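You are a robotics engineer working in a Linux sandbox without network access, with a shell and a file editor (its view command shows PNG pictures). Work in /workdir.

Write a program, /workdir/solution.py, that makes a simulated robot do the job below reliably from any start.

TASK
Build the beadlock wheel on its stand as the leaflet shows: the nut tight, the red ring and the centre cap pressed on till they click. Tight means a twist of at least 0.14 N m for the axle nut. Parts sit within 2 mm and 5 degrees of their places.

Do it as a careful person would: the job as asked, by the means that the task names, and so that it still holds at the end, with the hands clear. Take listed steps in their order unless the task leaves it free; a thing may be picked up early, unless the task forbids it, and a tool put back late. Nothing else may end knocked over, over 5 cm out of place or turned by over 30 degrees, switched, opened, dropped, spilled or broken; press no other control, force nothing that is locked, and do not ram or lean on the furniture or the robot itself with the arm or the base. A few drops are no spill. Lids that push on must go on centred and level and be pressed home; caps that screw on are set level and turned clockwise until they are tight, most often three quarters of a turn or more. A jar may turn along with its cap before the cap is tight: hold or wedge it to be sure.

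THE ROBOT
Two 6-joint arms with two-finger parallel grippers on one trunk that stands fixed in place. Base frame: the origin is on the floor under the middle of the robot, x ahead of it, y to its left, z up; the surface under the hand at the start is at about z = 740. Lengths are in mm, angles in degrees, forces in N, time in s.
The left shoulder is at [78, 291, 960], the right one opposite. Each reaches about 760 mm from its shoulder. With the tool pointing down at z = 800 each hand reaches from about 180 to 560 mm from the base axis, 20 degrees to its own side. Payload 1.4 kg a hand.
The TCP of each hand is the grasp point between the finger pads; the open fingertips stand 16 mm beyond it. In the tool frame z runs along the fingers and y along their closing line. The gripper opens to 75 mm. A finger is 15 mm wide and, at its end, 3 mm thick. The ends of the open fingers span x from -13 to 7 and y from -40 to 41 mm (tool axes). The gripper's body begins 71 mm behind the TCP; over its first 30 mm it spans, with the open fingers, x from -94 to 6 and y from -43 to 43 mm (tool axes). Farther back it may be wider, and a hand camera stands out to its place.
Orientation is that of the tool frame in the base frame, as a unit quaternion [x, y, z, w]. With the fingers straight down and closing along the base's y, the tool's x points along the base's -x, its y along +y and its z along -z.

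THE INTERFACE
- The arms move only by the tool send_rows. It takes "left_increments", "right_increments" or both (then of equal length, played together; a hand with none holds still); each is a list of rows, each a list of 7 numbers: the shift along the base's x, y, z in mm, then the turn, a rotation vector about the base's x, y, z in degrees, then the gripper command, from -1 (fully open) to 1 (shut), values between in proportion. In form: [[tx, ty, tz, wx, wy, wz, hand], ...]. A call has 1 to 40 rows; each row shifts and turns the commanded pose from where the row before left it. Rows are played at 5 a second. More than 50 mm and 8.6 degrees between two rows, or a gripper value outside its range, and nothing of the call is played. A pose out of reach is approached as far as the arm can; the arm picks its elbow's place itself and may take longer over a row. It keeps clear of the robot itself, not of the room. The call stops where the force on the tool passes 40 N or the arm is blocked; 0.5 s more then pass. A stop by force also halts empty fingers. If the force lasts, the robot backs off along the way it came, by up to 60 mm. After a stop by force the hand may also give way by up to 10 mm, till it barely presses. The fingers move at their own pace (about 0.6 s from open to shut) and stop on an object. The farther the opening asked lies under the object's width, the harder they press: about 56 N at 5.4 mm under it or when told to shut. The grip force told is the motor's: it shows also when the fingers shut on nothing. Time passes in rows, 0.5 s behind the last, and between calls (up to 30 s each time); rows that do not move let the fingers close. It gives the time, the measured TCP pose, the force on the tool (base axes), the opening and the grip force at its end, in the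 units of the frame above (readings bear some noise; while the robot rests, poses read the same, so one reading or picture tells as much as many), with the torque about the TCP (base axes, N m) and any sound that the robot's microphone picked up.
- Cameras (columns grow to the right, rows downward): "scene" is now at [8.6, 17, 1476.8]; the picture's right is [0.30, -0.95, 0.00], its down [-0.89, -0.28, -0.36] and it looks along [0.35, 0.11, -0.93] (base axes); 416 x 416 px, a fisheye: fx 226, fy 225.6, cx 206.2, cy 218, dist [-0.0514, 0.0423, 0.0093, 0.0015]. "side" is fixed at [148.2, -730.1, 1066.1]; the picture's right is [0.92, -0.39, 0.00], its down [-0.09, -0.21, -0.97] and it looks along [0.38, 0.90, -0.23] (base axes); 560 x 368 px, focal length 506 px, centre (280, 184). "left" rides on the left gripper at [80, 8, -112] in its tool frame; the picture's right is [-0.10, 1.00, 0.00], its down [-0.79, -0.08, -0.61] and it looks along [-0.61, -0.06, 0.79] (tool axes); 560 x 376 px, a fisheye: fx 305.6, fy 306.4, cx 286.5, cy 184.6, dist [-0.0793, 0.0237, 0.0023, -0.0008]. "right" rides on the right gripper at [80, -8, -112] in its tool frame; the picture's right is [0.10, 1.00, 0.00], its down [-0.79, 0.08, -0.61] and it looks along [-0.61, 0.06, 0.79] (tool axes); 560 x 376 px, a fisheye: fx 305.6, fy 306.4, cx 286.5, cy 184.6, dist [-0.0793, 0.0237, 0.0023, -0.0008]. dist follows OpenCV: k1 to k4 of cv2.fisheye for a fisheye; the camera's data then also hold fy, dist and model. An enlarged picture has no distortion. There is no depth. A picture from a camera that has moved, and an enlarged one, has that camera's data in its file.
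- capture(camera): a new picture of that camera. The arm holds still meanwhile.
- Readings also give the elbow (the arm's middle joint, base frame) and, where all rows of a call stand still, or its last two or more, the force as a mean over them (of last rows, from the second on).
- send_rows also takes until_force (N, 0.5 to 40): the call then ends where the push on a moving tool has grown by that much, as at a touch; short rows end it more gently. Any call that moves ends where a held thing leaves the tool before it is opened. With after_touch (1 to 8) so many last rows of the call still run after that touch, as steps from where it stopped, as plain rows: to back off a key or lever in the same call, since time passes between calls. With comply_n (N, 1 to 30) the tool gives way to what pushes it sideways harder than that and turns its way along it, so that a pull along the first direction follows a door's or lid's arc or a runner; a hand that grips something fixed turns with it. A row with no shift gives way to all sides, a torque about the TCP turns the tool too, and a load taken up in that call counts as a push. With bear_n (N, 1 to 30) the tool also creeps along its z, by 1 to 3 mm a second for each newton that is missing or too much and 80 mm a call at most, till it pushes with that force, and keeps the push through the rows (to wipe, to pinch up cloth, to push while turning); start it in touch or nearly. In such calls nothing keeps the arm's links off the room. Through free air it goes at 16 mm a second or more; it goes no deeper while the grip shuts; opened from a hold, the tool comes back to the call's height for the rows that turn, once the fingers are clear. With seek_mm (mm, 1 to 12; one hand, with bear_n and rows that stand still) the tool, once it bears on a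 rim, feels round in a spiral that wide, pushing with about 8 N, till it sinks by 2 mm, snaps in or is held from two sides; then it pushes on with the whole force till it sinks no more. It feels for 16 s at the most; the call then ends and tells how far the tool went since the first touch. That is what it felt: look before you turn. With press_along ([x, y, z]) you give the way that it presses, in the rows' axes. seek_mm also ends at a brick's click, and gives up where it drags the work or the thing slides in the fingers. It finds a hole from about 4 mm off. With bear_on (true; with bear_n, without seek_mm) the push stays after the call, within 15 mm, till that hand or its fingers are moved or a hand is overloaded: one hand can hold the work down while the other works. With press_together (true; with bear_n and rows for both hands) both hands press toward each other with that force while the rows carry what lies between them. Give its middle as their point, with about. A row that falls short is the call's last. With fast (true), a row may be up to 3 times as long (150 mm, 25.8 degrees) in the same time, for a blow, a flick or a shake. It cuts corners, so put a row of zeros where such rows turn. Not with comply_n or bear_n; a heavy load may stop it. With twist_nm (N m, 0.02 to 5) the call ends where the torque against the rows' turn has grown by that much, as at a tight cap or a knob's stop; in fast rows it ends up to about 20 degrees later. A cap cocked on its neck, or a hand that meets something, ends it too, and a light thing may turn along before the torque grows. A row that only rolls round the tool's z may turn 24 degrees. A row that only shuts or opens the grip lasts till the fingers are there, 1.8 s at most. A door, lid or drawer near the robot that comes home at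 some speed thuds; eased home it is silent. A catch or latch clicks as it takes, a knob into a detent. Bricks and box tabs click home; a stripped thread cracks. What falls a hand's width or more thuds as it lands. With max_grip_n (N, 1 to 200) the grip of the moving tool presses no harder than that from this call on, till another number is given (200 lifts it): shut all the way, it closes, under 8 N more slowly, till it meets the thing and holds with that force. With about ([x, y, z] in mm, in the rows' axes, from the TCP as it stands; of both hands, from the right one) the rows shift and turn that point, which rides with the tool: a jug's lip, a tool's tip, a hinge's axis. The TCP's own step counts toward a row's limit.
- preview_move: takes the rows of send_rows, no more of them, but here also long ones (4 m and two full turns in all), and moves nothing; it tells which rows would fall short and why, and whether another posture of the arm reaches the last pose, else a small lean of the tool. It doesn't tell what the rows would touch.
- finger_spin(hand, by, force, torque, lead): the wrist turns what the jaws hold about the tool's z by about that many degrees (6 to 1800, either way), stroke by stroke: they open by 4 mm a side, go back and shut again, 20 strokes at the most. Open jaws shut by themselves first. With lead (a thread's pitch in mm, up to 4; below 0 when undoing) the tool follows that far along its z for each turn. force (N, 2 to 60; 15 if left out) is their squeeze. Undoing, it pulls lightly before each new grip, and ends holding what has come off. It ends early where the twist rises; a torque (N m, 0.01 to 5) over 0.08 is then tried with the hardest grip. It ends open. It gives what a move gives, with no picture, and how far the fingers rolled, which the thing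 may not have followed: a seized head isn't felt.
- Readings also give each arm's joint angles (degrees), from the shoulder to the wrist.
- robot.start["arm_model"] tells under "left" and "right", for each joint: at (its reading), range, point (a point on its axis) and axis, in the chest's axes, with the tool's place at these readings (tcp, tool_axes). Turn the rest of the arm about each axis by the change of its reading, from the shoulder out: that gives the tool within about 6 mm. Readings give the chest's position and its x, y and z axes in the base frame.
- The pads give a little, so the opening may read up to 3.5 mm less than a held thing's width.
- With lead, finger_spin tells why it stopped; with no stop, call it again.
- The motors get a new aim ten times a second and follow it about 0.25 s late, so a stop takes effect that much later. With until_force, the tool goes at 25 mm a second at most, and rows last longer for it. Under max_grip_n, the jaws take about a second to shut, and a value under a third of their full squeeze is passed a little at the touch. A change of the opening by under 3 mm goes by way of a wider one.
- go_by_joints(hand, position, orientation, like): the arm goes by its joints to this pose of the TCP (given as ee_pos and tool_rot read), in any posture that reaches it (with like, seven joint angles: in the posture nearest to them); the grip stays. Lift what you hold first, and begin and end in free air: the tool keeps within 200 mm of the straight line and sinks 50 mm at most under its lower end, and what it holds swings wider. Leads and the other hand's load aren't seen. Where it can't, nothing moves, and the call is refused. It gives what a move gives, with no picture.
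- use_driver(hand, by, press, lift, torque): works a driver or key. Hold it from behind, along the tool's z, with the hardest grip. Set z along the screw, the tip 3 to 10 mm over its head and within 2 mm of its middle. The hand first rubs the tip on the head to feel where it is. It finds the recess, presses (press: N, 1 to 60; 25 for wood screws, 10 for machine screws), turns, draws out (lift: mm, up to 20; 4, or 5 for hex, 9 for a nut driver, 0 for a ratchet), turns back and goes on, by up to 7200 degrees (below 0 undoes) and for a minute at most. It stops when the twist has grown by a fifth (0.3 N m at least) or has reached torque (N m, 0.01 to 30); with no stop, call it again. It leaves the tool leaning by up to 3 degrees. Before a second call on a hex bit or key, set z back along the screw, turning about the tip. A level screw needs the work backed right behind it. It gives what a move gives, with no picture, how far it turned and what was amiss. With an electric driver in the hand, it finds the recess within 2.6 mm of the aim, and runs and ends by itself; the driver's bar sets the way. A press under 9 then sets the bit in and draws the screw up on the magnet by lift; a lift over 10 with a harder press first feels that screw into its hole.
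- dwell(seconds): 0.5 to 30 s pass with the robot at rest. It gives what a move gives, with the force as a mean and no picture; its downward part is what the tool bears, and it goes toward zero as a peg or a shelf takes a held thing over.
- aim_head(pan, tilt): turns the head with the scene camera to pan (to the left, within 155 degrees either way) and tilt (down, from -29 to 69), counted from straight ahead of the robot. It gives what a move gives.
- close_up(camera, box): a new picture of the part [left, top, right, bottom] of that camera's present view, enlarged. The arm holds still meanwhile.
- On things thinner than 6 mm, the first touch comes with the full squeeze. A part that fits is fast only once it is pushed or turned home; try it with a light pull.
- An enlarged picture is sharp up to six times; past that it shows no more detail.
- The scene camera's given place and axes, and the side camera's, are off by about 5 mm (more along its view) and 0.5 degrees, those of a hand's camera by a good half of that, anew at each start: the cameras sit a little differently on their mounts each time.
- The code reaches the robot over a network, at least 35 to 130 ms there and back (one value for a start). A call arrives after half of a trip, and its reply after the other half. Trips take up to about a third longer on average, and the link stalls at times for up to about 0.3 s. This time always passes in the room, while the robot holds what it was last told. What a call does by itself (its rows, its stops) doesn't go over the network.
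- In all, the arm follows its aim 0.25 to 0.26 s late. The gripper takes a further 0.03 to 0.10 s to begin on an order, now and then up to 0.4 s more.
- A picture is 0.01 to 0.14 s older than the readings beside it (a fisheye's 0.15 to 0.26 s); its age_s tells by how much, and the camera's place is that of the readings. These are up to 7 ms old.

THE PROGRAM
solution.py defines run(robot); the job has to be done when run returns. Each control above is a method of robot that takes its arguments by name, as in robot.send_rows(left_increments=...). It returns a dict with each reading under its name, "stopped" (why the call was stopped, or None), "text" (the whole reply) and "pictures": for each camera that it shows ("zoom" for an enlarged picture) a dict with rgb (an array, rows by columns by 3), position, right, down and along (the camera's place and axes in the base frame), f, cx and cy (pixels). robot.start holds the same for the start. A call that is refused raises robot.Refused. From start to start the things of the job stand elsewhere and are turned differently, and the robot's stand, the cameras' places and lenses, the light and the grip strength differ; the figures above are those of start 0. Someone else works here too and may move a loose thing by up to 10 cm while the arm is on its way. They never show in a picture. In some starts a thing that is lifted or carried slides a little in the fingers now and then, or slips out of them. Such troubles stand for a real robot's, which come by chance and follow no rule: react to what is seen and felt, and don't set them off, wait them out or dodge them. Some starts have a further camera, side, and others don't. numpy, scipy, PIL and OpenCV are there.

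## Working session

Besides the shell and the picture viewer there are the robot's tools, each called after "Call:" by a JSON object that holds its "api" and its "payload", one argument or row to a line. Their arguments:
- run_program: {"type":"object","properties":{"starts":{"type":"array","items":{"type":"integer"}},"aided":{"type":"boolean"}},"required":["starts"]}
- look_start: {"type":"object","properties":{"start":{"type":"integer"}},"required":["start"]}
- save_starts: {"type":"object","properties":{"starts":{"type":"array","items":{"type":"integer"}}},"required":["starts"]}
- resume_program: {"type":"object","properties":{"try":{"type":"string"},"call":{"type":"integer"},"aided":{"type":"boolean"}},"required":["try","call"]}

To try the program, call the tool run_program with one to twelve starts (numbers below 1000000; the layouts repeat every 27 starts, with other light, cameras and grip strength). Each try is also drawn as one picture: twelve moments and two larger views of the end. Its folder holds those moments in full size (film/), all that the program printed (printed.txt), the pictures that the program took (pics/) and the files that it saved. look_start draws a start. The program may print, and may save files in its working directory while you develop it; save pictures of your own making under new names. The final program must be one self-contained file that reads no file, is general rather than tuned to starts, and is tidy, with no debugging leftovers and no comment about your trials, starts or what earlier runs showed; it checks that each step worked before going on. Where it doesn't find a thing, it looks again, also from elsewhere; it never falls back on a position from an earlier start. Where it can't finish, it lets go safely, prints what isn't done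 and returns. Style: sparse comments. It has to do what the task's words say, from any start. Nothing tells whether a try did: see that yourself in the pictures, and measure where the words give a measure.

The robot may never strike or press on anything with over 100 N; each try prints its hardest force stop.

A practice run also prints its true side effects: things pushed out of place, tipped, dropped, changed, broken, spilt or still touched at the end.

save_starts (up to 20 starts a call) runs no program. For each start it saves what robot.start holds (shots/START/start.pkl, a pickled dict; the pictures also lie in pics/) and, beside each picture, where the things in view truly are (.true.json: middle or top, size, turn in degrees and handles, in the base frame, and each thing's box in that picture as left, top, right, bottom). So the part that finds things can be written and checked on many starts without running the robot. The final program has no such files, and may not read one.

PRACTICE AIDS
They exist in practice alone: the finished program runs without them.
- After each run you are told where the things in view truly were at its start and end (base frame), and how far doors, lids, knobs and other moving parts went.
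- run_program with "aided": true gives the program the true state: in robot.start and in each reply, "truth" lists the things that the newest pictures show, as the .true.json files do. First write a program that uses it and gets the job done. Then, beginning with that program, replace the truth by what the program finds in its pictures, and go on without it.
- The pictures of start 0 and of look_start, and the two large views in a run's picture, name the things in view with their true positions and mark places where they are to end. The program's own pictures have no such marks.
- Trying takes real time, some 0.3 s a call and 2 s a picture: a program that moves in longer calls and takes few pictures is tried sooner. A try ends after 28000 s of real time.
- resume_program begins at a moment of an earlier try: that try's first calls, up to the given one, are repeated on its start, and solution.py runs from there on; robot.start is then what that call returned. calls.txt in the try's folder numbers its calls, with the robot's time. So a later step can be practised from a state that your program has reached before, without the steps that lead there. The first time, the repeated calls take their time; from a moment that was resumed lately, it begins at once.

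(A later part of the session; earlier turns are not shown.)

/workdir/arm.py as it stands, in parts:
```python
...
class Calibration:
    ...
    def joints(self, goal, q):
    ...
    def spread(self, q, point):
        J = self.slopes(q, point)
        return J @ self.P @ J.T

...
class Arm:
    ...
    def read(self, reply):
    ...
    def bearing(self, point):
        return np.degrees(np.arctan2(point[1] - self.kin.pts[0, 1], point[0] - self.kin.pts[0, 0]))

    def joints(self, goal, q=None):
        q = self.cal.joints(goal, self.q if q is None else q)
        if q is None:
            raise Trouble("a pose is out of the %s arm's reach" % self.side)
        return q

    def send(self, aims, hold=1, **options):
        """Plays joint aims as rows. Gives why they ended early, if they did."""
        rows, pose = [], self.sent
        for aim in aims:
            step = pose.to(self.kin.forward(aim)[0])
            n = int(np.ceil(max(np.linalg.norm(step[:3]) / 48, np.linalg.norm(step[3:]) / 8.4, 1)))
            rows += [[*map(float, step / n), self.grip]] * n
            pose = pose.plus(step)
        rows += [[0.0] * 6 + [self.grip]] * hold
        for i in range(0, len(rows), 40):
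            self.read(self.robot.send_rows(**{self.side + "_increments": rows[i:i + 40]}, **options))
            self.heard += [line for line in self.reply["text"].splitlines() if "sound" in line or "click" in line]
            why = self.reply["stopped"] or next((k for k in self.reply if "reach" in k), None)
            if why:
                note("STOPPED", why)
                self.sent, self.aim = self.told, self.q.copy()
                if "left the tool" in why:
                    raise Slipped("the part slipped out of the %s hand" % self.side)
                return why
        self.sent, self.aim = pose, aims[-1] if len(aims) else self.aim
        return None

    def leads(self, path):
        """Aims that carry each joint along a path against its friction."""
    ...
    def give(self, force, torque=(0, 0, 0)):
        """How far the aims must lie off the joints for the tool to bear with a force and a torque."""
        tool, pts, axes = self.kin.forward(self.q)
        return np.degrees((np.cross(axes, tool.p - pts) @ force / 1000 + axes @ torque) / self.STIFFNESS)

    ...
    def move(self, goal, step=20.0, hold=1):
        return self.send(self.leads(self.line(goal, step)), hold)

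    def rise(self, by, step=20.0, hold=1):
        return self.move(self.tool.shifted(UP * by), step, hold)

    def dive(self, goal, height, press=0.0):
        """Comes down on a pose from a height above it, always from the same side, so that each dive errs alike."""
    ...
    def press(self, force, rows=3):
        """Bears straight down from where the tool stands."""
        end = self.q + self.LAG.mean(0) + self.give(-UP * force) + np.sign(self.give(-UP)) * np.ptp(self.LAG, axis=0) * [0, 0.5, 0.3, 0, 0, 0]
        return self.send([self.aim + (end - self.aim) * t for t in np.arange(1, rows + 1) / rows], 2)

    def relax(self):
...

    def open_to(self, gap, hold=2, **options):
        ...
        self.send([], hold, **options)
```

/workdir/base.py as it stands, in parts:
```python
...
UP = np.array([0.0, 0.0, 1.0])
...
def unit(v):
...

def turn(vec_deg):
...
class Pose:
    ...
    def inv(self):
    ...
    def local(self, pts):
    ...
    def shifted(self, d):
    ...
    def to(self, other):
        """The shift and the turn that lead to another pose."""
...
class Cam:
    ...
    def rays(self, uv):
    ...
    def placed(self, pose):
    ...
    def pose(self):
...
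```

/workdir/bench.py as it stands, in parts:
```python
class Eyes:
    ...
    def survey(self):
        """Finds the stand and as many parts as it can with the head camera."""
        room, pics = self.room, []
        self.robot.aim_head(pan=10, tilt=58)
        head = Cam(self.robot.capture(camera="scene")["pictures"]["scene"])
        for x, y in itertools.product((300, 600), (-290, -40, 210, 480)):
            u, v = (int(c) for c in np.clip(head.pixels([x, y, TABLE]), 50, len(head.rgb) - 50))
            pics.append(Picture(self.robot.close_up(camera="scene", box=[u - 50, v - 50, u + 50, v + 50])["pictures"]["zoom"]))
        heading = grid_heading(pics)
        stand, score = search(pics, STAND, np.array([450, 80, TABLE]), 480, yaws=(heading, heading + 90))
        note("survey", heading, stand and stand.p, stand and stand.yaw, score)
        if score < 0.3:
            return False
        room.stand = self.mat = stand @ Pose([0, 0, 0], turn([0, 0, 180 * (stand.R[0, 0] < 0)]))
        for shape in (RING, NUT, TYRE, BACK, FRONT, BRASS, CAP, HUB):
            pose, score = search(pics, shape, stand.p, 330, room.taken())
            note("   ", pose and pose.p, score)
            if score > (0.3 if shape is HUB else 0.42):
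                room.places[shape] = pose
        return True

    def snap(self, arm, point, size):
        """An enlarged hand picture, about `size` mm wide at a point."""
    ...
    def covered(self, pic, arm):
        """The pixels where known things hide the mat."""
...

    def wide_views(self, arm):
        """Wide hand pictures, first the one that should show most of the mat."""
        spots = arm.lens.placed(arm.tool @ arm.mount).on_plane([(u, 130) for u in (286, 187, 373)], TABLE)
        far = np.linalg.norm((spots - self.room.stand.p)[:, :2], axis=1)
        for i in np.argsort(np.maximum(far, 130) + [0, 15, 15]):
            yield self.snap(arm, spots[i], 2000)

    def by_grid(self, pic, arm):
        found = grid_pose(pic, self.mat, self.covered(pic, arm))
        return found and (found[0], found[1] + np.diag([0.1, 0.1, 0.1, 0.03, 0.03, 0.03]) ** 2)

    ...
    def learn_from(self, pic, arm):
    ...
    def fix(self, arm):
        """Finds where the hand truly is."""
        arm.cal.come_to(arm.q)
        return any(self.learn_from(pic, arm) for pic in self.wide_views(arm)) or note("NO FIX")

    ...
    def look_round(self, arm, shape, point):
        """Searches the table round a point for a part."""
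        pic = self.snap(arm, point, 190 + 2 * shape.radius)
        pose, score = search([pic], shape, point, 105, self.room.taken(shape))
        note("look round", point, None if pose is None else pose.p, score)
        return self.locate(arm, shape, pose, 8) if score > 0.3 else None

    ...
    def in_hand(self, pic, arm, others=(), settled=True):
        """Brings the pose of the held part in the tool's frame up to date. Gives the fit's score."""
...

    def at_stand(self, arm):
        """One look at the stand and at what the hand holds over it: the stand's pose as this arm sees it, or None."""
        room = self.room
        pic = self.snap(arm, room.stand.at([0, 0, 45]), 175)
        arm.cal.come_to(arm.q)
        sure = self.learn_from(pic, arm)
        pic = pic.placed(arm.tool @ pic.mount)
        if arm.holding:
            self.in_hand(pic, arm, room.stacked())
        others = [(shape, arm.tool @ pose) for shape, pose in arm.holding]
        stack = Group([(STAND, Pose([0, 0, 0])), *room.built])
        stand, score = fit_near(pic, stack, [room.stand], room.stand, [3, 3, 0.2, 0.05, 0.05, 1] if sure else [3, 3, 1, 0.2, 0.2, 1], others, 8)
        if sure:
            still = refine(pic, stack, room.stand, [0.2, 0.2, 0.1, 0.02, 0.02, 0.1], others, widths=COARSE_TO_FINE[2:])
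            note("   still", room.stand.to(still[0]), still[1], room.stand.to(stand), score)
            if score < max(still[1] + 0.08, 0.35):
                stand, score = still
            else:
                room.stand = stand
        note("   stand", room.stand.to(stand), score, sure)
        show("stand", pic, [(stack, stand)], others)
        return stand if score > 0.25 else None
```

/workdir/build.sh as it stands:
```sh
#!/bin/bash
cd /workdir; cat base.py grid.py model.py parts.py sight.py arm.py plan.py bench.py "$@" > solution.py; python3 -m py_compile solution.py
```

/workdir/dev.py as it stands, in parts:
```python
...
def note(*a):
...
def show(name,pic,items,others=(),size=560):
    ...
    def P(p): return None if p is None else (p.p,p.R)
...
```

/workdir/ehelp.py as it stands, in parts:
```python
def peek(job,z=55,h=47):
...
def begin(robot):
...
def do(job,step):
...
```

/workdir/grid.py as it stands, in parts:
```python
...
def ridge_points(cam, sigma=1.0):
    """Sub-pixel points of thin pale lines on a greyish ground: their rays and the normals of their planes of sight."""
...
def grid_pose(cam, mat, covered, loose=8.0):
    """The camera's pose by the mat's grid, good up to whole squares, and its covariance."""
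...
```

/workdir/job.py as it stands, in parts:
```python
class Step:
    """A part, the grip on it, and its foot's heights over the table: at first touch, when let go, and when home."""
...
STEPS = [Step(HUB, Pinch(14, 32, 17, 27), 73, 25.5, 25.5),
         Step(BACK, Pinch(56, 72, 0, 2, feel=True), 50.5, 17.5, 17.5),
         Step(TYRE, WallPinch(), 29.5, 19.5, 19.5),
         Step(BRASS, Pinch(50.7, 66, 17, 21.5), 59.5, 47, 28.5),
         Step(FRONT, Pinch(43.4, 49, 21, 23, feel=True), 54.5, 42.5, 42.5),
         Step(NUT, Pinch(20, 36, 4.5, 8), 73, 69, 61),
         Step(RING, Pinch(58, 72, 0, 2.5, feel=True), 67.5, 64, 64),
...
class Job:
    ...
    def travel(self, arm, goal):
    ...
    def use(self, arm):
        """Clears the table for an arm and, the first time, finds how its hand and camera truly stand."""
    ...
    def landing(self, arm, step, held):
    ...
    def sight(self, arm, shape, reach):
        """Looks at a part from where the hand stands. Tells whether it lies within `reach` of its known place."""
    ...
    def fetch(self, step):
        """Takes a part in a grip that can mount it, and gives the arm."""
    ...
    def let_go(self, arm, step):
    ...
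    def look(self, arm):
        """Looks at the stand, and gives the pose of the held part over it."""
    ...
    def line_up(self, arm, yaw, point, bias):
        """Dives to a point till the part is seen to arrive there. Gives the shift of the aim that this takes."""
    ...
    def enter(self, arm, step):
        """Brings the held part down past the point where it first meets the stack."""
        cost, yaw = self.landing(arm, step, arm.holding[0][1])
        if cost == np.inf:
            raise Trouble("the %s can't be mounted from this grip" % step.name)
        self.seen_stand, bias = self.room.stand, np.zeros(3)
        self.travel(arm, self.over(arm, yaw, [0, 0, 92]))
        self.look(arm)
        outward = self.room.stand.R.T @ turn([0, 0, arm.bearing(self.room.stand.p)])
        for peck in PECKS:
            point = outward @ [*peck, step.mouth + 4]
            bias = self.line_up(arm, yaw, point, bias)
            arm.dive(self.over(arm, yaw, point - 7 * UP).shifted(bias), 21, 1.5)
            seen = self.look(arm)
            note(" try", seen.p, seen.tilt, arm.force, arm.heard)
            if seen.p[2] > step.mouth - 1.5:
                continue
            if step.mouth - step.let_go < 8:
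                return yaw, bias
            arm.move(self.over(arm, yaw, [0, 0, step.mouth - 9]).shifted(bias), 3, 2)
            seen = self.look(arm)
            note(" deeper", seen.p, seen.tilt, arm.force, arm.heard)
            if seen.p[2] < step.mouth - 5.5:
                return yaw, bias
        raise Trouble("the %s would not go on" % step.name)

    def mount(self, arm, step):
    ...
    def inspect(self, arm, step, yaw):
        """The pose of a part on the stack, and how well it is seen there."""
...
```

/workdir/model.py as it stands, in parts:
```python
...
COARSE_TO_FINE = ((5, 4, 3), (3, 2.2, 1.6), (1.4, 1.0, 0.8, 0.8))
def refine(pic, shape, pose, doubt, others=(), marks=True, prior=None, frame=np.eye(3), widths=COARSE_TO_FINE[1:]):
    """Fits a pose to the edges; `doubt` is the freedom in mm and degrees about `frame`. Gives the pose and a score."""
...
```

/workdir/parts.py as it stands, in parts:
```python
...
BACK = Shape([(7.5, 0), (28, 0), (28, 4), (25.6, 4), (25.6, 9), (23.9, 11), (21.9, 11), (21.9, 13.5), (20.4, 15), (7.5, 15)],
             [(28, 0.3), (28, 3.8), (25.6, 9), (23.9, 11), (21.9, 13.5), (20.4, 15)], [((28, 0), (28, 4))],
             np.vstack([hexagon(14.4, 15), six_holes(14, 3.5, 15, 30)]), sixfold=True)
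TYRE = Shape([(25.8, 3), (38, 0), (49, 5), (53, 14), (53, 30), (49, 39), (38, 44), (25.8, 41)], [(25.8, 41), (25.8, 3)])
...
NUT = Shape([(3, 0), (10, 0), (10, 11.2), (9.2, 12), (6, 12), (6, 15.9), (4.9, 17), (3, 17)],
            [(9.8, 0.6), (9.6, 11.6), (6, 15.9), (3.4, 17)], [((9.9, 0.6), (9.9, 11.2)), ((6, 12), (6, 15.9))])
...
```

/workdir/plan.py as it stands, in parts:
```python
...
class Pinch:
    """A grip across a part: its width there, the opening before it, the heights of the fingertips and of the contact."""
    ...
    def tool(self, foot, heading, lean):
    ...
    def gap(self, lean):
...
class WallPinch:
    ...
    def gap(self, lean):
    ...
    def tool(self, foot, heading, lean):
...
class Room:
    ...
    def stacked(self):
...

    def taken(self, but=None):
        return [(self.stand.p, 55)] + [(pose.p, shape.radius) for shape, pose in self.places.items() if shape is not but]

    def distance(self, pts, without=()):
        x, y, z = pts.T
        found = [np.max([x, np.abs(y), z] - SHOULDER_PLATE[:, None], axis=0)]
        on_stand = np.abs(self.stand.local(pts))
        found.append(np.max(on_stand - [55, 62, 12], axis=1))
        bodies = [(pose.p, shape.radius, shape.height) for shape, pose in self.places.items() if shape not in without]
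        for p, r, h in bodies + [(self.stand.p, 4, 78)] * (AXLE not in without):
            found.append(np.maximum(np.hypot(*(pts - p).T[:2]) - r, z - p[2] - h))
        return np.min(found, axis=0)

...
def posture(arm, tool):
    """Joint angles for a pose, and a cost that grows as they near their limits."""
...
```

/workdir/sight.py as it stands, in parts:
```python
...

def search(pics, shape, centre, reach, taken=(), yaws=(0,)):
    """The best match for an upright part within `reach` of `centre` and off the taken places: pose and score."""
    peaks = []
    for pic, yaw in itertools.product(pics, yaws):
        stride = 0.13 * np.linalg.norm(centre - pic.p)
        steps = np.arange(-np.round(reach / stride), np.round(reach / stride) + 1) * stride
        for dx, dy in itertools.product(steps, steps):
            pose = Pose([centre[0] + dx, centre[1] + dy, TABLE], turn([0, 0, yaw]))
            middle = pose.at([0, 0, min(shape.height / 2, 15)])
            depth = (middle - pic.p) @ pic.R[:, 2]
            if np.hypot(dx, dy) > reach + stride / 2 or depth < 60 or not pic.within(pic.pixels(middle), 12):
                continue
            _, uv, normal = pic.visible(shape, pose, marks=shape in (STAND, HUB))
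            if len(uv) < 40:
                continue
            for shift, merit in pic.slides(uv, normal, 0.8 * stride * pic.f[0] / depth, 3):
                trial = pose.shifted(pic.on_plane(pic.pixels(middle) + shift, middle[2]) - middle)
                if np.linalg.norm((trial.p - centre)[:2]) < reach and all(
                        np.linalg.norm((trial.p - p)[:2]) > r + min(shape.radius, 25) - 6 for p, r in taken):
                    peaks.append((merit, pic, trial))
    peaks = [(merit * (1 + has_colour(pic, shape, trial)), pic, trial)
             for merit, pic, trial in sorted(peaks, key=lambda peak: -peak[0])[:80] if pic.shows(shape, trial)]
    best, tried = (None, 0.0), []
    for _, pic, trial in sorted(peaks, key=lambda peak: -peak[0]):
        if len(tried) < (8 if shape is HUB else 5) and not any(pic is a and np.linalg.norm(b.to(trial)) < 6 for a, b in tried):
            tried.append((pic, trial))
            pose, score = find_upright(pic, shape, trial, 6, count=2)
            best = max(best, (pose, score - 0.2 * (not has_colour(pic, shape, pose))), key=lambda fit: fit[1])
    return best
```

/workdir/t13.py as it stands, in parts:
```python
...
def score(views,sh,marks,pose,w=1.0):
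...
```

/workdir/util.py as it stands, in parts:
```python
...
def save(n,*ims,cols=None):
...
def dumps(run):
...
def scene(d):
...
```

Call:
{"api": "run_program", "payload": {
  "starts": [2]
}}

```text
start 2: the program ran to its end; ended at 587 s after 298 calls; force stops 0; side effects: bw nut is still touched; picture: runs/019_start2/film.png
truly, at the start (base frame, mm): hexagon hub middle [350.0, 168.0, 758.0], turned -35.0 degrees; back rim half middle [320.0, 329.0, 748.0], turned 13.0 degrees; brass weight ring middle [381.0, -103.0, 753.0], turned 50.0 degrees; crawler tyre middle [472.0, 311.0, 762.0], turned -101.0 degrees; front rim half middle [467.0, 32.0, 753.0], turned -161.0 degrees; axle nut middle [365.0, 72.0, 748.0], turned -16.0 degrees; beadlock ring middle [583.0, 102.0, 743.0], turned -93.0 degrees; centre cap middle [312.0, 68.0, 745.0], turned -90.0 degrees; wheel stand middle [465.0, 165.0, 776.0], turned -90.0 degrees; printed bumper middle [420.0, -185.0, 749.0], turned -6.0 degrees; brown mailer left inner wall middle [402.0, -299.0, 741.0], turned to -0.0 degrees (shut 90.0, open 0.0); brown mailer left wall top middle [402.0, -330.0, 741.0], turned to -0.0 degrees (shut 90.0, open 0.0); brown mailer left front ear middle [323.0, -373.0, 741.0], turned to -0.0 degrees (shut 90.0, open 0.0); brown mailer left outer wall middle [402.0, -363.0, 741.0], turned to -0.0 degrees (shut 90.0, open 0.0); door lever middle [139.0, 572.0, 1021.0], turned to -0.0 degrees (shut 0.0, open 40.0); wheel leaflet middle [740.0, 110.0, 873.0], turned -90.0 degrees
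truly, at the end (base frame, mm): hexagon hub middle [465.0, 164.0, 784.0], turned -45.0 degrees; back rim half middle [465.0, 164.0, 766.0], turned -46.0 degrees; brass weight ring middle [465.0, 164.0, 782.0], turned 57.0 degrees; crawler tyre middle [466.0, 164.0, 782.0], turned -144.0 degrees; front rim half middle [466.0, 164.0, 797.0], turned -165.0 degrees; axle nut middle [465.0, 165.0, 816.0], turned -104.0 degrees; beadlock ring middle [583.0, 102.0, 743.0], turned -93.0 degrees; centre cap middle [312.0, 68.0, 745.0], turned -90.0 degrees; wheel stand middle [465.0, 165.0, 776.0], turned -90.0 degrees; brown mailer left front ear middle [323.0, -373.0, 741.0], turned to -0.0 degrees (shut 90.0, open 0.0); wheel leaflet middle [740.0, 110.0, 873.0], turned -90.0 degrees; brown mailer front wall middle [322.0, -480.0, 741.0], turned to 0.0 degrees (shut 90.0, open 0.0); brown mailer left wall top middle [402.0, -330.0, 741.0], turned to -0.0 degrees (shut 90.0, open 0.0); brown mailer left outer wall middle [402.0, -363.0, 741.0], turned to -0.0 degrees (shut 90.0, open 0.0); brown mailer left inner wall middle [402.0, -299.0, 741.0], turned to -0.0 degrees (shut 90.0, open 0.0); brown mailer middle [402.0, -480.0, 741.0], turned -90.0 degrees
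truly, parts that move: brown mailer left inner wall turns from 90 (shut) to 0 (open) degrees: -0 at the start, -0 to -0 on the way, -0 at the end; brown mailer left wall top turns from 90 (shut) to 0 (open) degrees: -0 at the start, -0 to -0 on the way, -0 at the end; brown mailer left front ear turns from 90 (shut) to 0 (open) degrees: -0 at the start, -0 to -0 on the way, -0 at the end; brown mailer left outer wall turns from 90 (shut) to 0 (open) degrees: -0 at the start, -0 to -0 on the way, -0 at the end; door lever turns from 0 (shut) to 40 (open) degrees: -0 at the start, -0 to -0 on the way, -0 at the end; door turns from 0 (shut) to 100 (open) degrees: 0 at the start, 0 to 0 on the way, 0 at the end; brown mailer front wall turns from 90 (shut) to 0 (open) degrees: 0 at the start, 0 to 0 on the way, 0 at the end; brown mailer left back ear turns from 90 (shut) to 0 (open) degrees: 0 at the start, 0 to 0 on the way, 0 at the end
```

```bash
cd /workdir; grep -v "fix\|   stand\|   hand\|still\|since" runs/019_start2/log.txt | cut -c1-400
```

```text
===== hub 2.2
plan 1.64 left [np.float64(-35.0), 10]
fingers [-3.8  -0.76 -0.29] 0.87
anchor [ 2.16 -5.43 -0.03 -1.74  0.28  2.52] [ 5.53 -4.54  0.  ] 0.02 0.64
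   locate [349.77 167.89 740.  ] -35.17 0.53 True
plan 0.94 left [np.float64(-35.16611509108436), 10]
   locate [349.99 167.87 740.  ] -34.85 0.52 True
above [ 0.71 -1.22  0.85 -0.21  0.09  0.08]
down [-0.28  0.04  0.22 -0.29 -0.33 -0.03] [ 0.6 -0.1  1.8]
gap 13.0 14 [-0.92 -0.75  0.06 -0.38 -0.27 -0.09] [-0.8  0.8  0.5]
   grip [ 0.18  0.06  0.    0.   -0.29  0.29] 0.54
 rehearse [ 0.12 -1.11  0.03] 0.56
 rehearse [-0.13 -0.44 -1.18] 0.04
 try [ 0.1   0.63 65.88] 0.64 [ 0.2 -0.3  1.4] []
 deeper [ 0.21  0.56 63.01] 0.06 [ 5.5 -2.9 -0.7] []
lowered [-0.4 -0.4  1.9]
pressed [ 0.16 -0.26 26.53] [-0.4 -0.8  6. ]
placed [ 0.12 -0.3  25.02] -0.02 0.77 0.6
hub [-0.17 -0.12 25.6 ] -18.78 0.57
===== back rim half 62.3
plan 4.24 left [np.float64(6.40546263649041), 10]
   locate [317.25 331.06 740.  ] 14.51 0.48 True
plan 4.49 left [np.float64(21.925788065086934), 10]
   locate [319.65 330.44 740.  ] 14.14 0.38 True
above [ 1.37 -1.04  1.01  0.13 -0.46 -0.  ]
down [ 3.86 -0.48 -3.06  0.11 -0.75 -0.07] [ 0.3 -0.6  9.1]
gap 54.3 56 [ 4.02 -1.26 -3.79  0.09 -0.74 -0.15] [-0.2 -0.3 -0.2]
   grip [ 1.61 -0.12  0.01  0.63 -1.88  0.04] 0.45
 rehearse [ 0.47  2.27 -0.16] 0.23
 rehearse [-0.09 -0.24 -0.58] 0.19
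 try [-1.38 -0.17 47.69] 0.21 [0.2 0.7 4.7] []
 deeper [-1.18 -0.29 47.68] 0.14 [1.1 0.2 7.2] []
 rehearse [ 0.14 -0.79  0.56] 0.12
 rehearse [-0.73 -0.63 -0.45] 0.09
 rehearse [-0.39 -0.81 -0.02] 0.16
 rehearse [ 0.36 -0.98  0.29] 0.17
 rehearse [-0.4   0.73  0.71] 0.02
 try [-0.08  0.53 47.73] 0.14 [-0.1 -0.1  6.1] []
 deeper [-0.16  0.57 47.95] 0.06 [-0.3  0.4  6.4] []
 rehearse [ 1.16  1.61 -1.34] 0.07
 rehearse [-0.47  1.52  1.08] 0.02
 rehearse [-0.23 -0.09 -1.59] 0.3
 try [ 0.19 -0.76 47.86] 0.34 [1.1 0.  4.5] []
 deeper [ 0.53 -0.91 47.74] 0.12 [3.8 0.3 7. ] []
 rehearse [ 0.39 -0.56  1.09] 0.12
 try [-2.43  0.09 47.76] 0.16 [-0.5  0.8  4.3] []
 deeper [ 1.73 -1.11 43.32] 0.18 [-1.6  1.4  1.1] []
lowered [ 1.4 -0.9  2.3]
pressed [ 1.38 -0.56 15.15] [-0.8  0.9  5.6]
placed [-0.43 -0.03 17.89] 0.51 0.43 0.63
===== tyre 194.6
plan 2.34 left [np.float64(16.556793989397462), -37]
   locate [470.89 312.1  740.  ] -101.0 0.64 True
plan 2.32 left [np.float64(16.714131935958804), -37]
   locate [470.63 312.29 740.  ] -101.0 0.58 True
above [-0.42 -1.35  0.61 -0.56 -0.    0.08]
down [ 0.28 -0.11 -0.21 -0.52 -0.06  0.31] [-0.5  0.1  2.3]
gap 28.5 41.03 [-1.42 -0.89 -6.71  0.11  0.46 -0.16] [-0.5 -0.2  1.8]
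plan 2.32 left [np.float64(16.74241829988082), -37]
   locate [473.6  299.64 740.  ] -101.0 0.62 True
plan 2.75 left [np.float64(14.978038712857169), -37]
   locate [474.2 299.5 740. ] -101.0 0.67 True
above [ 0.16 -2.73 -1.92  0.31 -0.24 -0.19]
   locate [473.48 299.73 740.  ] -101.0 0.65 True
above [ 0.09 -0.3   1.27  0.06  0.62 -0.11]
down [-0.2   0.42  0.73  0.09  0.47 -0.08] [-0.4  0.6  1.6]
gap 41.0 41.03 [ 0.02 -0.92  0.3   0.02  0.49 -0.17] [ 0.3  0.4 -1.2]
   grip [-0.48  0.26  0.27  0.58  0.39 -0.  ] 0.98
 rehearse [-0.42  5.42 -4.05] 0.54
 rehearse [-0.52 -1.31  0.83] 0.46
 rehearse [-0.95 -1.84 -2.85] 0.5
 rehearse [ 0.41 -0.01  0.85] 0.43
 try [-2.41 -0.23 23.31] 0.77 [-1.1 -0.4  0.6] []
 deeper [-0.42 -1.01 22.08] 0.7 [ 4.6  1.4 -2.1] []
lowered [-4.2 -1.9  1. ]
pressed [-1.48  0.15 18.98] [-1.   0.7  5.6]
placed [-0.53 -0.25 19.  ] -0.31 0.58 0.77
===== brass ring 284.6
plan 1.86 left [np.float64(-51.43920509120563), 20]
   locate [ 380.44 -103.46  740.  ] 50.0 0.67 True
plan 1.87 left [np.float64(-51.51960501602841), 20]
   locate [ 380.66 -103.53  740.  ] 50.0 0.55 True
above [-1.29 -1.36 -2.51  0.08  0.09 -0.13]
   locate [ 380.47 -103.47  740.  ] 50.0 0.56 True
above [-0.35 -1.12  0.53  0.21  0.17 -0.09]
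down [-0.91  0.12 -0.19  0.13  0.17 -0.02] [ 0.7 -0.2  0.8]
gap 50.0 50.7 [-2.16 -0.89 -0.37  0.16  0.1  -0.19] [-0.1 -0.2  0.3]
   grip [-0.27 -0.48  0.01 -0.28 -0.14  0.06] 0.63
 rehearse [-3.55  3.26 -1.86] 2.7
 rehearse [ 1.3   1.41 -0.9 ] 0.67
 rehearse [-3.05  0.98 -0.93] 2.5
 rehearse [ 1.68 -1.01 -0.06] 0.61
 rehearse [-1.21 -0.3   0.34] 0.82
 try [-1.23 -0.47 52.49] 0.81 [ 0.3 -0.3  1.7] []
 deeper [-1.2  -0.52 52.46] 0.63 [-3.3  1.  -1.8] []
lowered [-3.8  1.5 -1.1]
placed [-0.17 -0.47 30.33] 0.42 0.64 0.66
hub [-0.65 -0.26 26.04] -18.84 0.7
===== front rim half 357.4
plan 1.63 left [np.float64(-33.33786385781874), 10]
   locate [467.24  31.76 740.  ] -160.99 0.7 True
plan 1.66 left [np.float64(-33.34567441604406), 10]
   locate [466.97  31.75 740.  ] -161.05 0.72 True
above [-1.06 -2.53 -1.11  0.1   0.17 -0.15]
   locate [467.09  31.69 740.  ] -161.07 0.72 True
above [-0.03  0.04 -0.04  0.07  0.08 -0.01]
down [ 0.86 -0.29 -0.58 -0.07 -0.03 -0.27] [0.6 0.2 4.2]
gap 42.1 43.4 [-0.63 -1.39 -1.71 -0.08  0.15 -0.36] [ 3.2 -2.7  0.4]
   grip [-0.05 -0.34  0.   -0.5   0.15 -0.09] 0.69
 rehearse [ 0.05  2.07 -1.3 ] 0.4
 rehearse [0.78 1.1  2.27] 0.13
 rehearse [-0.41 -0.64 -1.21] 0.34
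 rehearse [-1.15 -0.31  0.33] 0.14
 rehearse [ 0.74 -1.12 -0.01] 0.07
 try [-1.28 -0.62 47.88] 0.29 [0.8 1.3 2.1] []
 deeper [-0.61 -0.7  46.11] 0.2 [-0.2  0.5  2.2] []
lowered [0.1 0.2 2. ]
pressed [-0.43 -0.71 43.48] [-0.5  0.6  6.7]
placed [-0.27  0.14 43.76] -0.16 0.47 0.74
===== nut
plan 0.75 left [np.float64(-36.746506358505876), 10]
   locate [364.4   72.28 740.  ] -16.0 0.57 True
plan 0.76 left [np.float64(-36.76679074306108), 10]
   locate [364.41  72.16 740.  ] -16.0 0.54 True
above [-1.41 -2.88 -0.23 -0.25 -0.02 -0.13]
   locate [364.32  72.15 740.  ] -16.0 0.53 True
above [ 0.45  0.7   0.6  -0.17 -0.15  0.05]
down [ 0.2   0.36 -0.6  -0.18 -0.01 -0.06] [-0.2 -0.4  2.5]
gap 18.2 20 [-1.07 -0.46 -0.97 -0.14  0.06 -0.18] [-1.2  1.3  0.2]
   grip [ 0.33 -0.14 -0.    0.14 -0.22 -0.03] 0.56
 rehearse [ 0.16  0.25 -4.74] 0.74
 try [-0.52  1.09 71.22] 0.68 [-0.9  0.4  1.2] []
press 3 [-0.23  0.52 70.58] [-1.3 -0.1  4.2] []
press 6 [-0.85 -0.1  67.85] [-2.3  1.4  5.9] []
time: 513.8
 [('stopped', 'the arm has no room for the strokes'), ('time', 513.8), ('chest position', [-0.1, -0.2, 960.1]), ('chest axes', [[1.0, 0.0, 0.0], [0.0, 1.0, 0.0], [0.0, 0.0, 1.0]]), ('head pan, tilt', [18.4, 66.2]), ('fingers rolled', 120.0), ('strokes', 5)]
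[465.84 169.42 822.15] 20.4 [ 3.6 -1.4  0.4] [0.01 0.15 0.04]
time: 580.8
 [('stopped', 'the grip shut on nothing'), ('time', 580.8), ('chest position', [-0.1, -0.2, 960.1]), ('chest axes', [[1.0, 0.0, 0.0], [0.0, 1.0, 0.0], [0.0, 0.0, 1.0]]), ('head pan, tilt', [18.4, 66.2]), ('fingers rolled', 2.0), ('strokes', 2)]
[460.18 174.71 822.98] 36.9 [-0.1  1.5  0.4] [0.11 0.15 0.06]
time: 582.9
 [('stopped', 'the jaws are shut, and hold nothing'), ('time', 582.9), ('chest position', [-0.1, -0.2, 960.1]), ('chest axes', [[1.0, 0.0, 0.0], [0.0, 1.0, 0.0], [0.0, 0.0, 1.0]]), ('head pan, tilt', [18.4, 66.2]), ('fingers rolled', 0.0), ('strokes', 0)]
[460.28 174.84 822.93] 36.9 [-3.   1.6  0.2] [ 0.14  0.13 -0.01]
time: 585.0
 [('stopped', 'the jaws are shut, and hold nothing'), ('time', 585.0), ('chest position', [-0.1, -0.2, 960.1]), ('chest axes', [[1.0, 0.0, 0.0], [0.0, 1.0, 0.0], [0.0, 0.0, 1.0]]), ('head pan, tilt', [18.4, 66.2]), ('fingers rolled', 0.0), ('strokes', 0)]
[460.2  174.49 823.08] 36.9 [-3.7  2.  -0.7] [0.1  0.15 0.03]
time: 587.1
 [('stopped', 'the jaws are shut, and hold nothing'), ('time', 587.1), ('chest position', [-0.1, -0.2, 960.1]), ('chest axes', [[1.0, 0.0, 0.0], [0.0, 1.0, 0.0], [0.0, 0.0, 1.0]]), ('head pan, tilt', [18.4, 66.2]), ('fingers rolled', 0.0), ('strokes', 0)]
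[460.28 174.43 823.31] 36.6 [-4.8  2.8 -1.1] [0.13 0.16 0.04]
```

```bash
cd /workdir; grep -n -A16 "===== back" runs/019_start2/log.txt | cut -c1-200; cat > t27.py <<'EOF'
from util import *
D=dumps('019_start2');ims=[]
for d in D:
    if 62<d['t']<95 and d['f']<500:
        pic,room,eyes,a=scene(d);m=eyes.covered(pic,a);r,n,uv=ridge_points(pic);im=(255*(pic.rgb/255.)**.6).astype(np.uint8);im[m]//=2
        for u,v in uv: im[int(v+.5),int(u+.5)]=(255,0,0)
        f=grid_pose(pic,eyes.mat,m);print(d['file'][-8:],d['t'],f and pic.pose.to(f[0]),f and np.sqrt(np.diag(f[1])));ims.append(im)
save('a',*ims[:3])
EOF
python3 t27.py
```

```text
58:===== back rim half 62.3
59-plan 4.24 left [np.float64(6.40546263649041), 10]
60-   fix [  0.38 -15.33  18.95   4.17   1.72   1.42] 51 [4.82 3.8  3.56]
61-   locate [317.25 331.06 740.  ] 14.51 0.48 True
62-plan 4.49 left [np.float64(21.925788065086934), 10]
63-   fix [ 2.33 -0.2   0.9   0.27  0.28 -0.03] 3 [1.96 1.59 1.31]
64-   locate [319.65 330.44 740.  ] 14.14 0.38 True
65-above [ 1.37 -1.04  1.01  0.13 -0.46 -0.  ]
66-down [ 3.86 -0.48 -3.06  0.11 -0.75 -0.07] [ 0.3 -0.6  9.1]
67-gap 54.3 56 [ 4.02 -1.26 -3.79  0.09 -0.74 -0.15] [-0.2 -0.3 -0.2]
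68-   fix [ 0.37 -1.5   0.95  0.38  0.44  0.01] 2 [1.38 1.36 1.27]
69-   grip [ 1.61 -0.12  0.01  0.63 -1.88  0.04] 0.45
70-   hand [ 1.75  0.47 -1.82 -0.36  1.17  1.21] 0.58 [ 2.01  0.51 -2.14 -0.41  1.39  1.39] 0.59
71-      since grip [-0.31  0.23 -0.23  0.08  1.3  -1.13]
72-   fix [ 0.78  1.86 -0.21 -0.12 -0.   -0.  ] 3 [0.2  0.19 0.16]
73-   hand [ 0.7  -0.59 -1.48  0.16 -0.08 -0.1 ] 0.62 [ 1.09 -0.6  -1.96  0.22  0.24 -0.12] 0.63
74-      since grip [-0.29 -0.29  0.26  0.52  1.02 -1.07]
052_zoom 62.3 [-0.18 -0.1  -1.15  0.04  0.21  0.11] [0.17 0.14 0.14 0.03 0.04 0.02]
058_zoom 74.8 [ 0.38  4.67 18.95  4.17  1.72  1.42] [4.82 3.8  3.56 1.06 1.45 0.26]
067_zoom 87.6 [ 2.33 -0.2   0.9   0.27  0.28 -0.03] [1.95 1.59 1.3  0.49 0.72 0.32]
```

View /workdir/v/a.png

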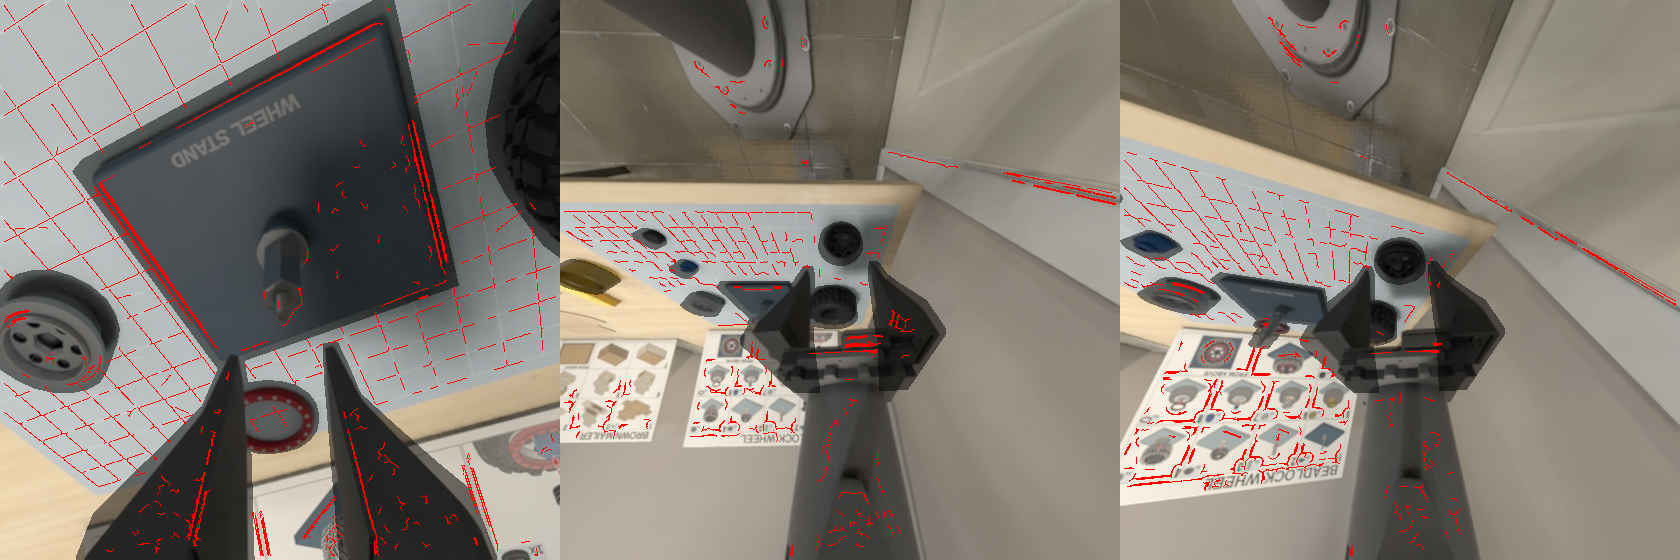

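```bash
cd /workdir; python3 - <<'EOF'
s=open('sight.py').read()
s=s.replace('''def search(pics, shape, centre, reach, taken=(), yaws=(0,)):
    """The best match for an upright part within `reach` of `centre` and off the taken places: pose and score."""''','''def search(pics, shape, centre, reach, room=None, yaws=(0,)):
    """The best match for an upright part within `reach` of `centre`, where the room has space for it: pose and score."""''')
s=s.replace('''< reach and all(
                        np.linalg.norm((trial.p - p)[:2]) > r + min(shape.radius, 25) - 6 for p, r in taken):''','''< reach and (room is None or room.may_hold(shape, trial.p)):''')
open('sight.py','w').write(s)
s=open('plan.py').read()
a=s.index('    def taken(');b=s.index('    def distance(')
s=s[:a]+'''    def may_hold(self, shape, point):
        """Whether a part could stand at a point: between the table's edge and the leaflet, and off the other things."""
        taken = [(self.stand.p, 55)] + [(pose.p, other.radius) for other, pose in self.places.items() if other is not shape]
        return -212 < self.stand.local(point)[0] < 165 and all(
            np.linalg.norm((point - p)[:2]) > r + min(shape.radius, 25) - 6 for p, r in taken)

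'''+s[b:]
open('plan.py','w').write(s)
s=open('bench.py').read()
s=s.replace("330, room.taken())","330, room)").replace("105, self.room.taken(shape))","105, self.room)").replace("else 0.42)","else 0.38)")
a=s.index('    def wide_views(');b=s.index('    def by_grid(')
s=s[:a]+'''    def wide_views(self, arm):
        """Wide hand pictures: the middle of the view, then its sides, first the one toward the stand."""
        cam = arm.lens.placed(arm.tool @ arm.mount)
        middle, *sides = cam.p + 200 * cam.rays([(286, 130), (170, 130), (400, 130)])
        yield self.snap(arm, middle, 400)
        for point in sorted(sides, key=lambda point: np.linalg.norm(point - self.room.stand.p)):
            yield self.snap(arm, point, 150)

'''+s[b:]
s=s.replace('''        return found and (found[0], found[1] + np.diag([0.1, 0.1, 0.1, 0.03, 0.03, 0.03]) ** 2)''','''        if found is None or np.trace(found[1][:3, :3]) > 2.0 ** 2:
            return None
        return found[0], found[1] + np.diag([0.1, 0.1, 0.1, 0.03, 0.03, 0.03]) ** 2''')
s=s.replace('''        return any(self.learn_from(pic, arm) for pic in self.wide_views(arm)) or note("NO FIX")''','''        for pic in self.wide_views(arm):
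            self.learn_from(pic, arm)
            if arm.cal.spread(arm.q, arm.tool.p)[2, 2] < 0.4 ** 2:
                return
        note("WEAK FIX", arm.cal.spread(arm.q, arm.tool.p)[2, 2] ** .5)''')
open('bench.py','w').write(s)
s=open('arm.py').read()
s=s.replace("gate=60","gate=45")
s=s.replace('''            self.heard += [line for line in self.reply["text"].splitlines() if "sound" in line or "click" in line]
''','''            self.heard += [line for line in self.reply["text"].splitlines() if "sound" in line or "click" in line or "crack" in line]
''')
open('arm.py','w').write(s)
s=open('job.py').read()
s=s.replace('''            if seen.p[2] > step.mouth - 1.5:
                continue
            if step.mouth - step.let_go < 8:
                return yaw, bias
            arm.move(self.over(arm, yaw, [0, 0, step.mouth - 9]).shifted(bias), 3, 2)
            seen = self.look(arm)
            note(" deeper", seen.p, seen.tilt, arm.force, arm.heard)
            if seen.p[2] < step.mouth - 5.5:
                return yaw, bias
''','''            if seen.p[2] < step.mouth - 1.5 and step.mouth - step.let_go < 8:
                return yaw, bias
            if step.mouth - 6 < seen.p[2] < step.mouth - 1.5:
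                arm.move(self.over(arm, yaw, [0, 0, step.mouth - 9]).shifted(bias), 3, 2)
                seen = self.look(arm)
                note(" deeper", seen.p, seen.tilt, arm.force, arm.heard)
            if seen.p[2] <= step.mouth - 6:
                return yaw, bias
            if step.shape is not TYRE and 1.2 < abs(seen.p[2] - step.mouth) < 6:
                self.eyes.felt_at(arm, step.mouth - seen.p[2])
''')
s=s.replace("Step(BACK, Pinch(56, 72, 0, 2, feel=True), 50.5,","Step(BACK, Pinch(56, 72, 0, 2, feel=True), 50,").replace("Pinch(20, 36, 4.5, 8), 73, 69, 61)","Pinch(20, 36, 5.5, 9), 73, 67.5, 61.5)").replace("54.5, 42.5, 42.5)","54.5, 43.5, 43.5)")
open('job.py','w').write(s)
s=open('bench.py').read()
s=s.replace('''    def at_stand(''','''    def felt_at(self, arm, higher):
        """Moves the held part's pose along the line of sight, where touch shows it to be higher than it seemed."""
        shape, held = arm.holding[0]
        ray = held.p - arm.mount.p
        shift = ray * higher / (arm.tool.R @ ray)[2]
        arm.taken, arm.holding = arm.taken.shifted(shift), [(shape, held.shifted(shift))]
        note("felt", shift)

    def at_stand(''')
open('bench.py','w').write(s)
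EOF
cat > e10.py <<'EOF'

def tyre_tests(job):
    room,eyes=job.room,job.eyes;a=job.arms[0];job.use(a);step=STEPS[2]
    class G(WallPinch):
        def tips(self,lean):
            c,s=np.cos(np.radians(lean)),abs(np.sin(np.radians(lean)))
            drop=np.clip((self.over+27*s)/c,15,34)
            return np.array([52.5-0.25*max(drop-27,0),41-drop]),c,s
    g=G()
    for cant,over,side in [(37,9,0),(37,9,-2),(37,9,2),(37,5,0),(37,5,-2),(37,5,2),(45,5,0),(45,5,-2),(45,5,2),(45,3,0),(28,5,0),(28,5,-2),(28,5,2),(28,9,0),(18,7,0),(8,12,0)]:
        g.over=over;P=room.places[TYRE];h=a.bearing(P.p)+30
        a.open_to(55,0);job.travel(a,g.tool(P.p,h,-cant).shifted(UP*40));job.sight(a,TYRE,25);P=room.places[TYRE]
        T=g.tool(P.p,h,-cant);inward=unit((P.p-T.p)*[1,1,0]);ax=T.R[:,1]*np.sign(T.R[:,1]@inward);T=T.shifted(ax*side)
        a.dive(T.shifted(UP*40),14);eyes.fix(a);bias=a.tool.to(T.shifted(UP*40))[:3];a.dive(T.shifted(bias),54);e=a.tool.to(T)[:3];a.relax();a.open_to(0,4);g1=a.gap;e2=a.tool.to(T)[:3]
        try:
            a.holding=[(TYRE,a.tool.inv()@P)];a.taken=a.holding[0][1];del room.places[TYRE];T2=a.tool
            a.rise(30,hold=2);sc=eyes.in_hand(eyes.snap(a,(a.tool@a.taken).at([0,0,22]),130),a,settled=False);t=(a.tool@a.holding[0][1]).tilt;g2=a.gap
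            a.move(T2,6);a.press(8);g3=a.gap;a.relax()
            note('TYRE',cant,over,side,'err',e@ax,e[2],'gap',g.gap(-cant),g1,g2,g3,'moved',e2,'tilt',t,sc)
        except Slipped: note('TYRE',cant,over,side,'slipped',g1)
        a.holding=[];room.places[TYRE]=P;a.open_to(55,4);a.rise(45)
def spin(job,a,yaw):
    room=job.room;held=a.holding[0][1];S=job.seen_stand;robot=job.robot
    def at(y,z): return Pose(S.at([0,0,z]),turn([0,0,y]))@held.inv()
    ok=[d for d in range(-90,91,10) if posture(a,at(yaw+d,63))[1]<3];hi,lo=yaw+min(max(ok),60),yaw+max(min(ok),-60);note('range',lo-yaw,hi-yaw)
    z=job.look(a).p[2];now=yaw
    def arc(y0,y1,z,step):
        n=int(abs(y1-y0)/step)+1;q=None;path=[]
        for y in np.linspace(y0,y1,n+1)[1:]: q=a.joints(at(y,z),q);path.append(q)
        return path
    def nutz():
        job.look(a);pic=job.eyes.snap(a,S.at([0,0,z+10]),60)
        p,sc=refine(pic,NUT,Pose(job.seen_stand.at([0,0,z])),[.4,.4,2,.5,.5,0],room.stacked(),widths=COARSE_TO_FINE);show('nut',pic,[(NUT,p)],room.stacked());return job.seen_stand.local(p.p),sc
    tight=0
    for k in range(30):
        path=arc(now,lo,z,6);g=a.give(-UP*2.5)
        why=a.send([q+g for q in a.leads(path)],0,max_grip_n=14)
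        note('stroke',k,why,'lag',a.aim-g-a.q,'F',a.force,'T',a.torque,'gap',a.gap,a.heard,'pos',(S.inv()@a.tool@held).p)
        if abs((a.aim-g-a.q)[5])>1.3: tight+=1
        a.relax();a.holding=[];a.open_to(28,2)
        a.send(a.leads(arc(lo,hi,z,8)),2);now=hi
        p,sc=nutz();S=job.seen_stand;z=p[2] if sc>.3 else z;note('  nut',p,sc,'hand',(S.inv()@a.tool@held).p-[0,0,z])
        if tight>=2: break
        a.move(at(hi,z));a.open_to(0,5,max_grip_n=14)
    a.move(at(hi,z));a.open_to(0,5,max_grip_n=200);a.relax();q0=a.q.copy();aim=a.aim.copy()
    for T in np.arange(.1,.95,.1):
        a.send([aim+a.give(0*UP,-UP*T)],3);note('twist',T,'dq',a.q-q0,'T',a.torque,a.gap,a.heard)
        if a.heard: break
    a.relax();a.open_to(30,3);a.rise(30)
def run(robot):
    job=begin(robot)
    if job.room.stand.p[0]>480: return tyre_tests(job)
    for step in STEPS[:5]: do(job,step)
    step=STEPS[5];note('===== nut');a=job.fetch(step);y,bias=job.enter(a,step)
    a.press(5);note('press',job.look(a).p,a.force,a.heard);a.relax()
    spin(job,a,y);job.room.built.append((NUT,Pose([0,0,61.5])));peek(job)
    for step in STEPS[6:]:
        note('=====',step.name);a=job.fetch(step);a.heard=[];step.let_go=step.mouth-3
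        yaw=job.landing(a,step,a.holding[0][1])[1];job.seen_stand=job.room.stand;job.travel(a,job.over(a,yaw,[0,0,92]));job.look(a)
        bias=job.line_up(a,yaw,np.array([0,0,step.mouth+5]),np.zeros(3));a.dive(job.over(a,yaw,[0,0,step.mouth-3]).shifted(bias),22,1.5)
        for F in (2,5,9,13,18,23,28,33):
            a.press(F);s=job.look(a);note('press',F,s.p,s.tilt,a.force,a.heard)
            if a.heard: note(a.reply['text']);break
        job.let_go(a,step);job.inspect(a,step,yaw);peek(job)
EOF
./build.sh devdata.py dev.py job.py ehelp.py e10.py
```

```text
(no output)
```

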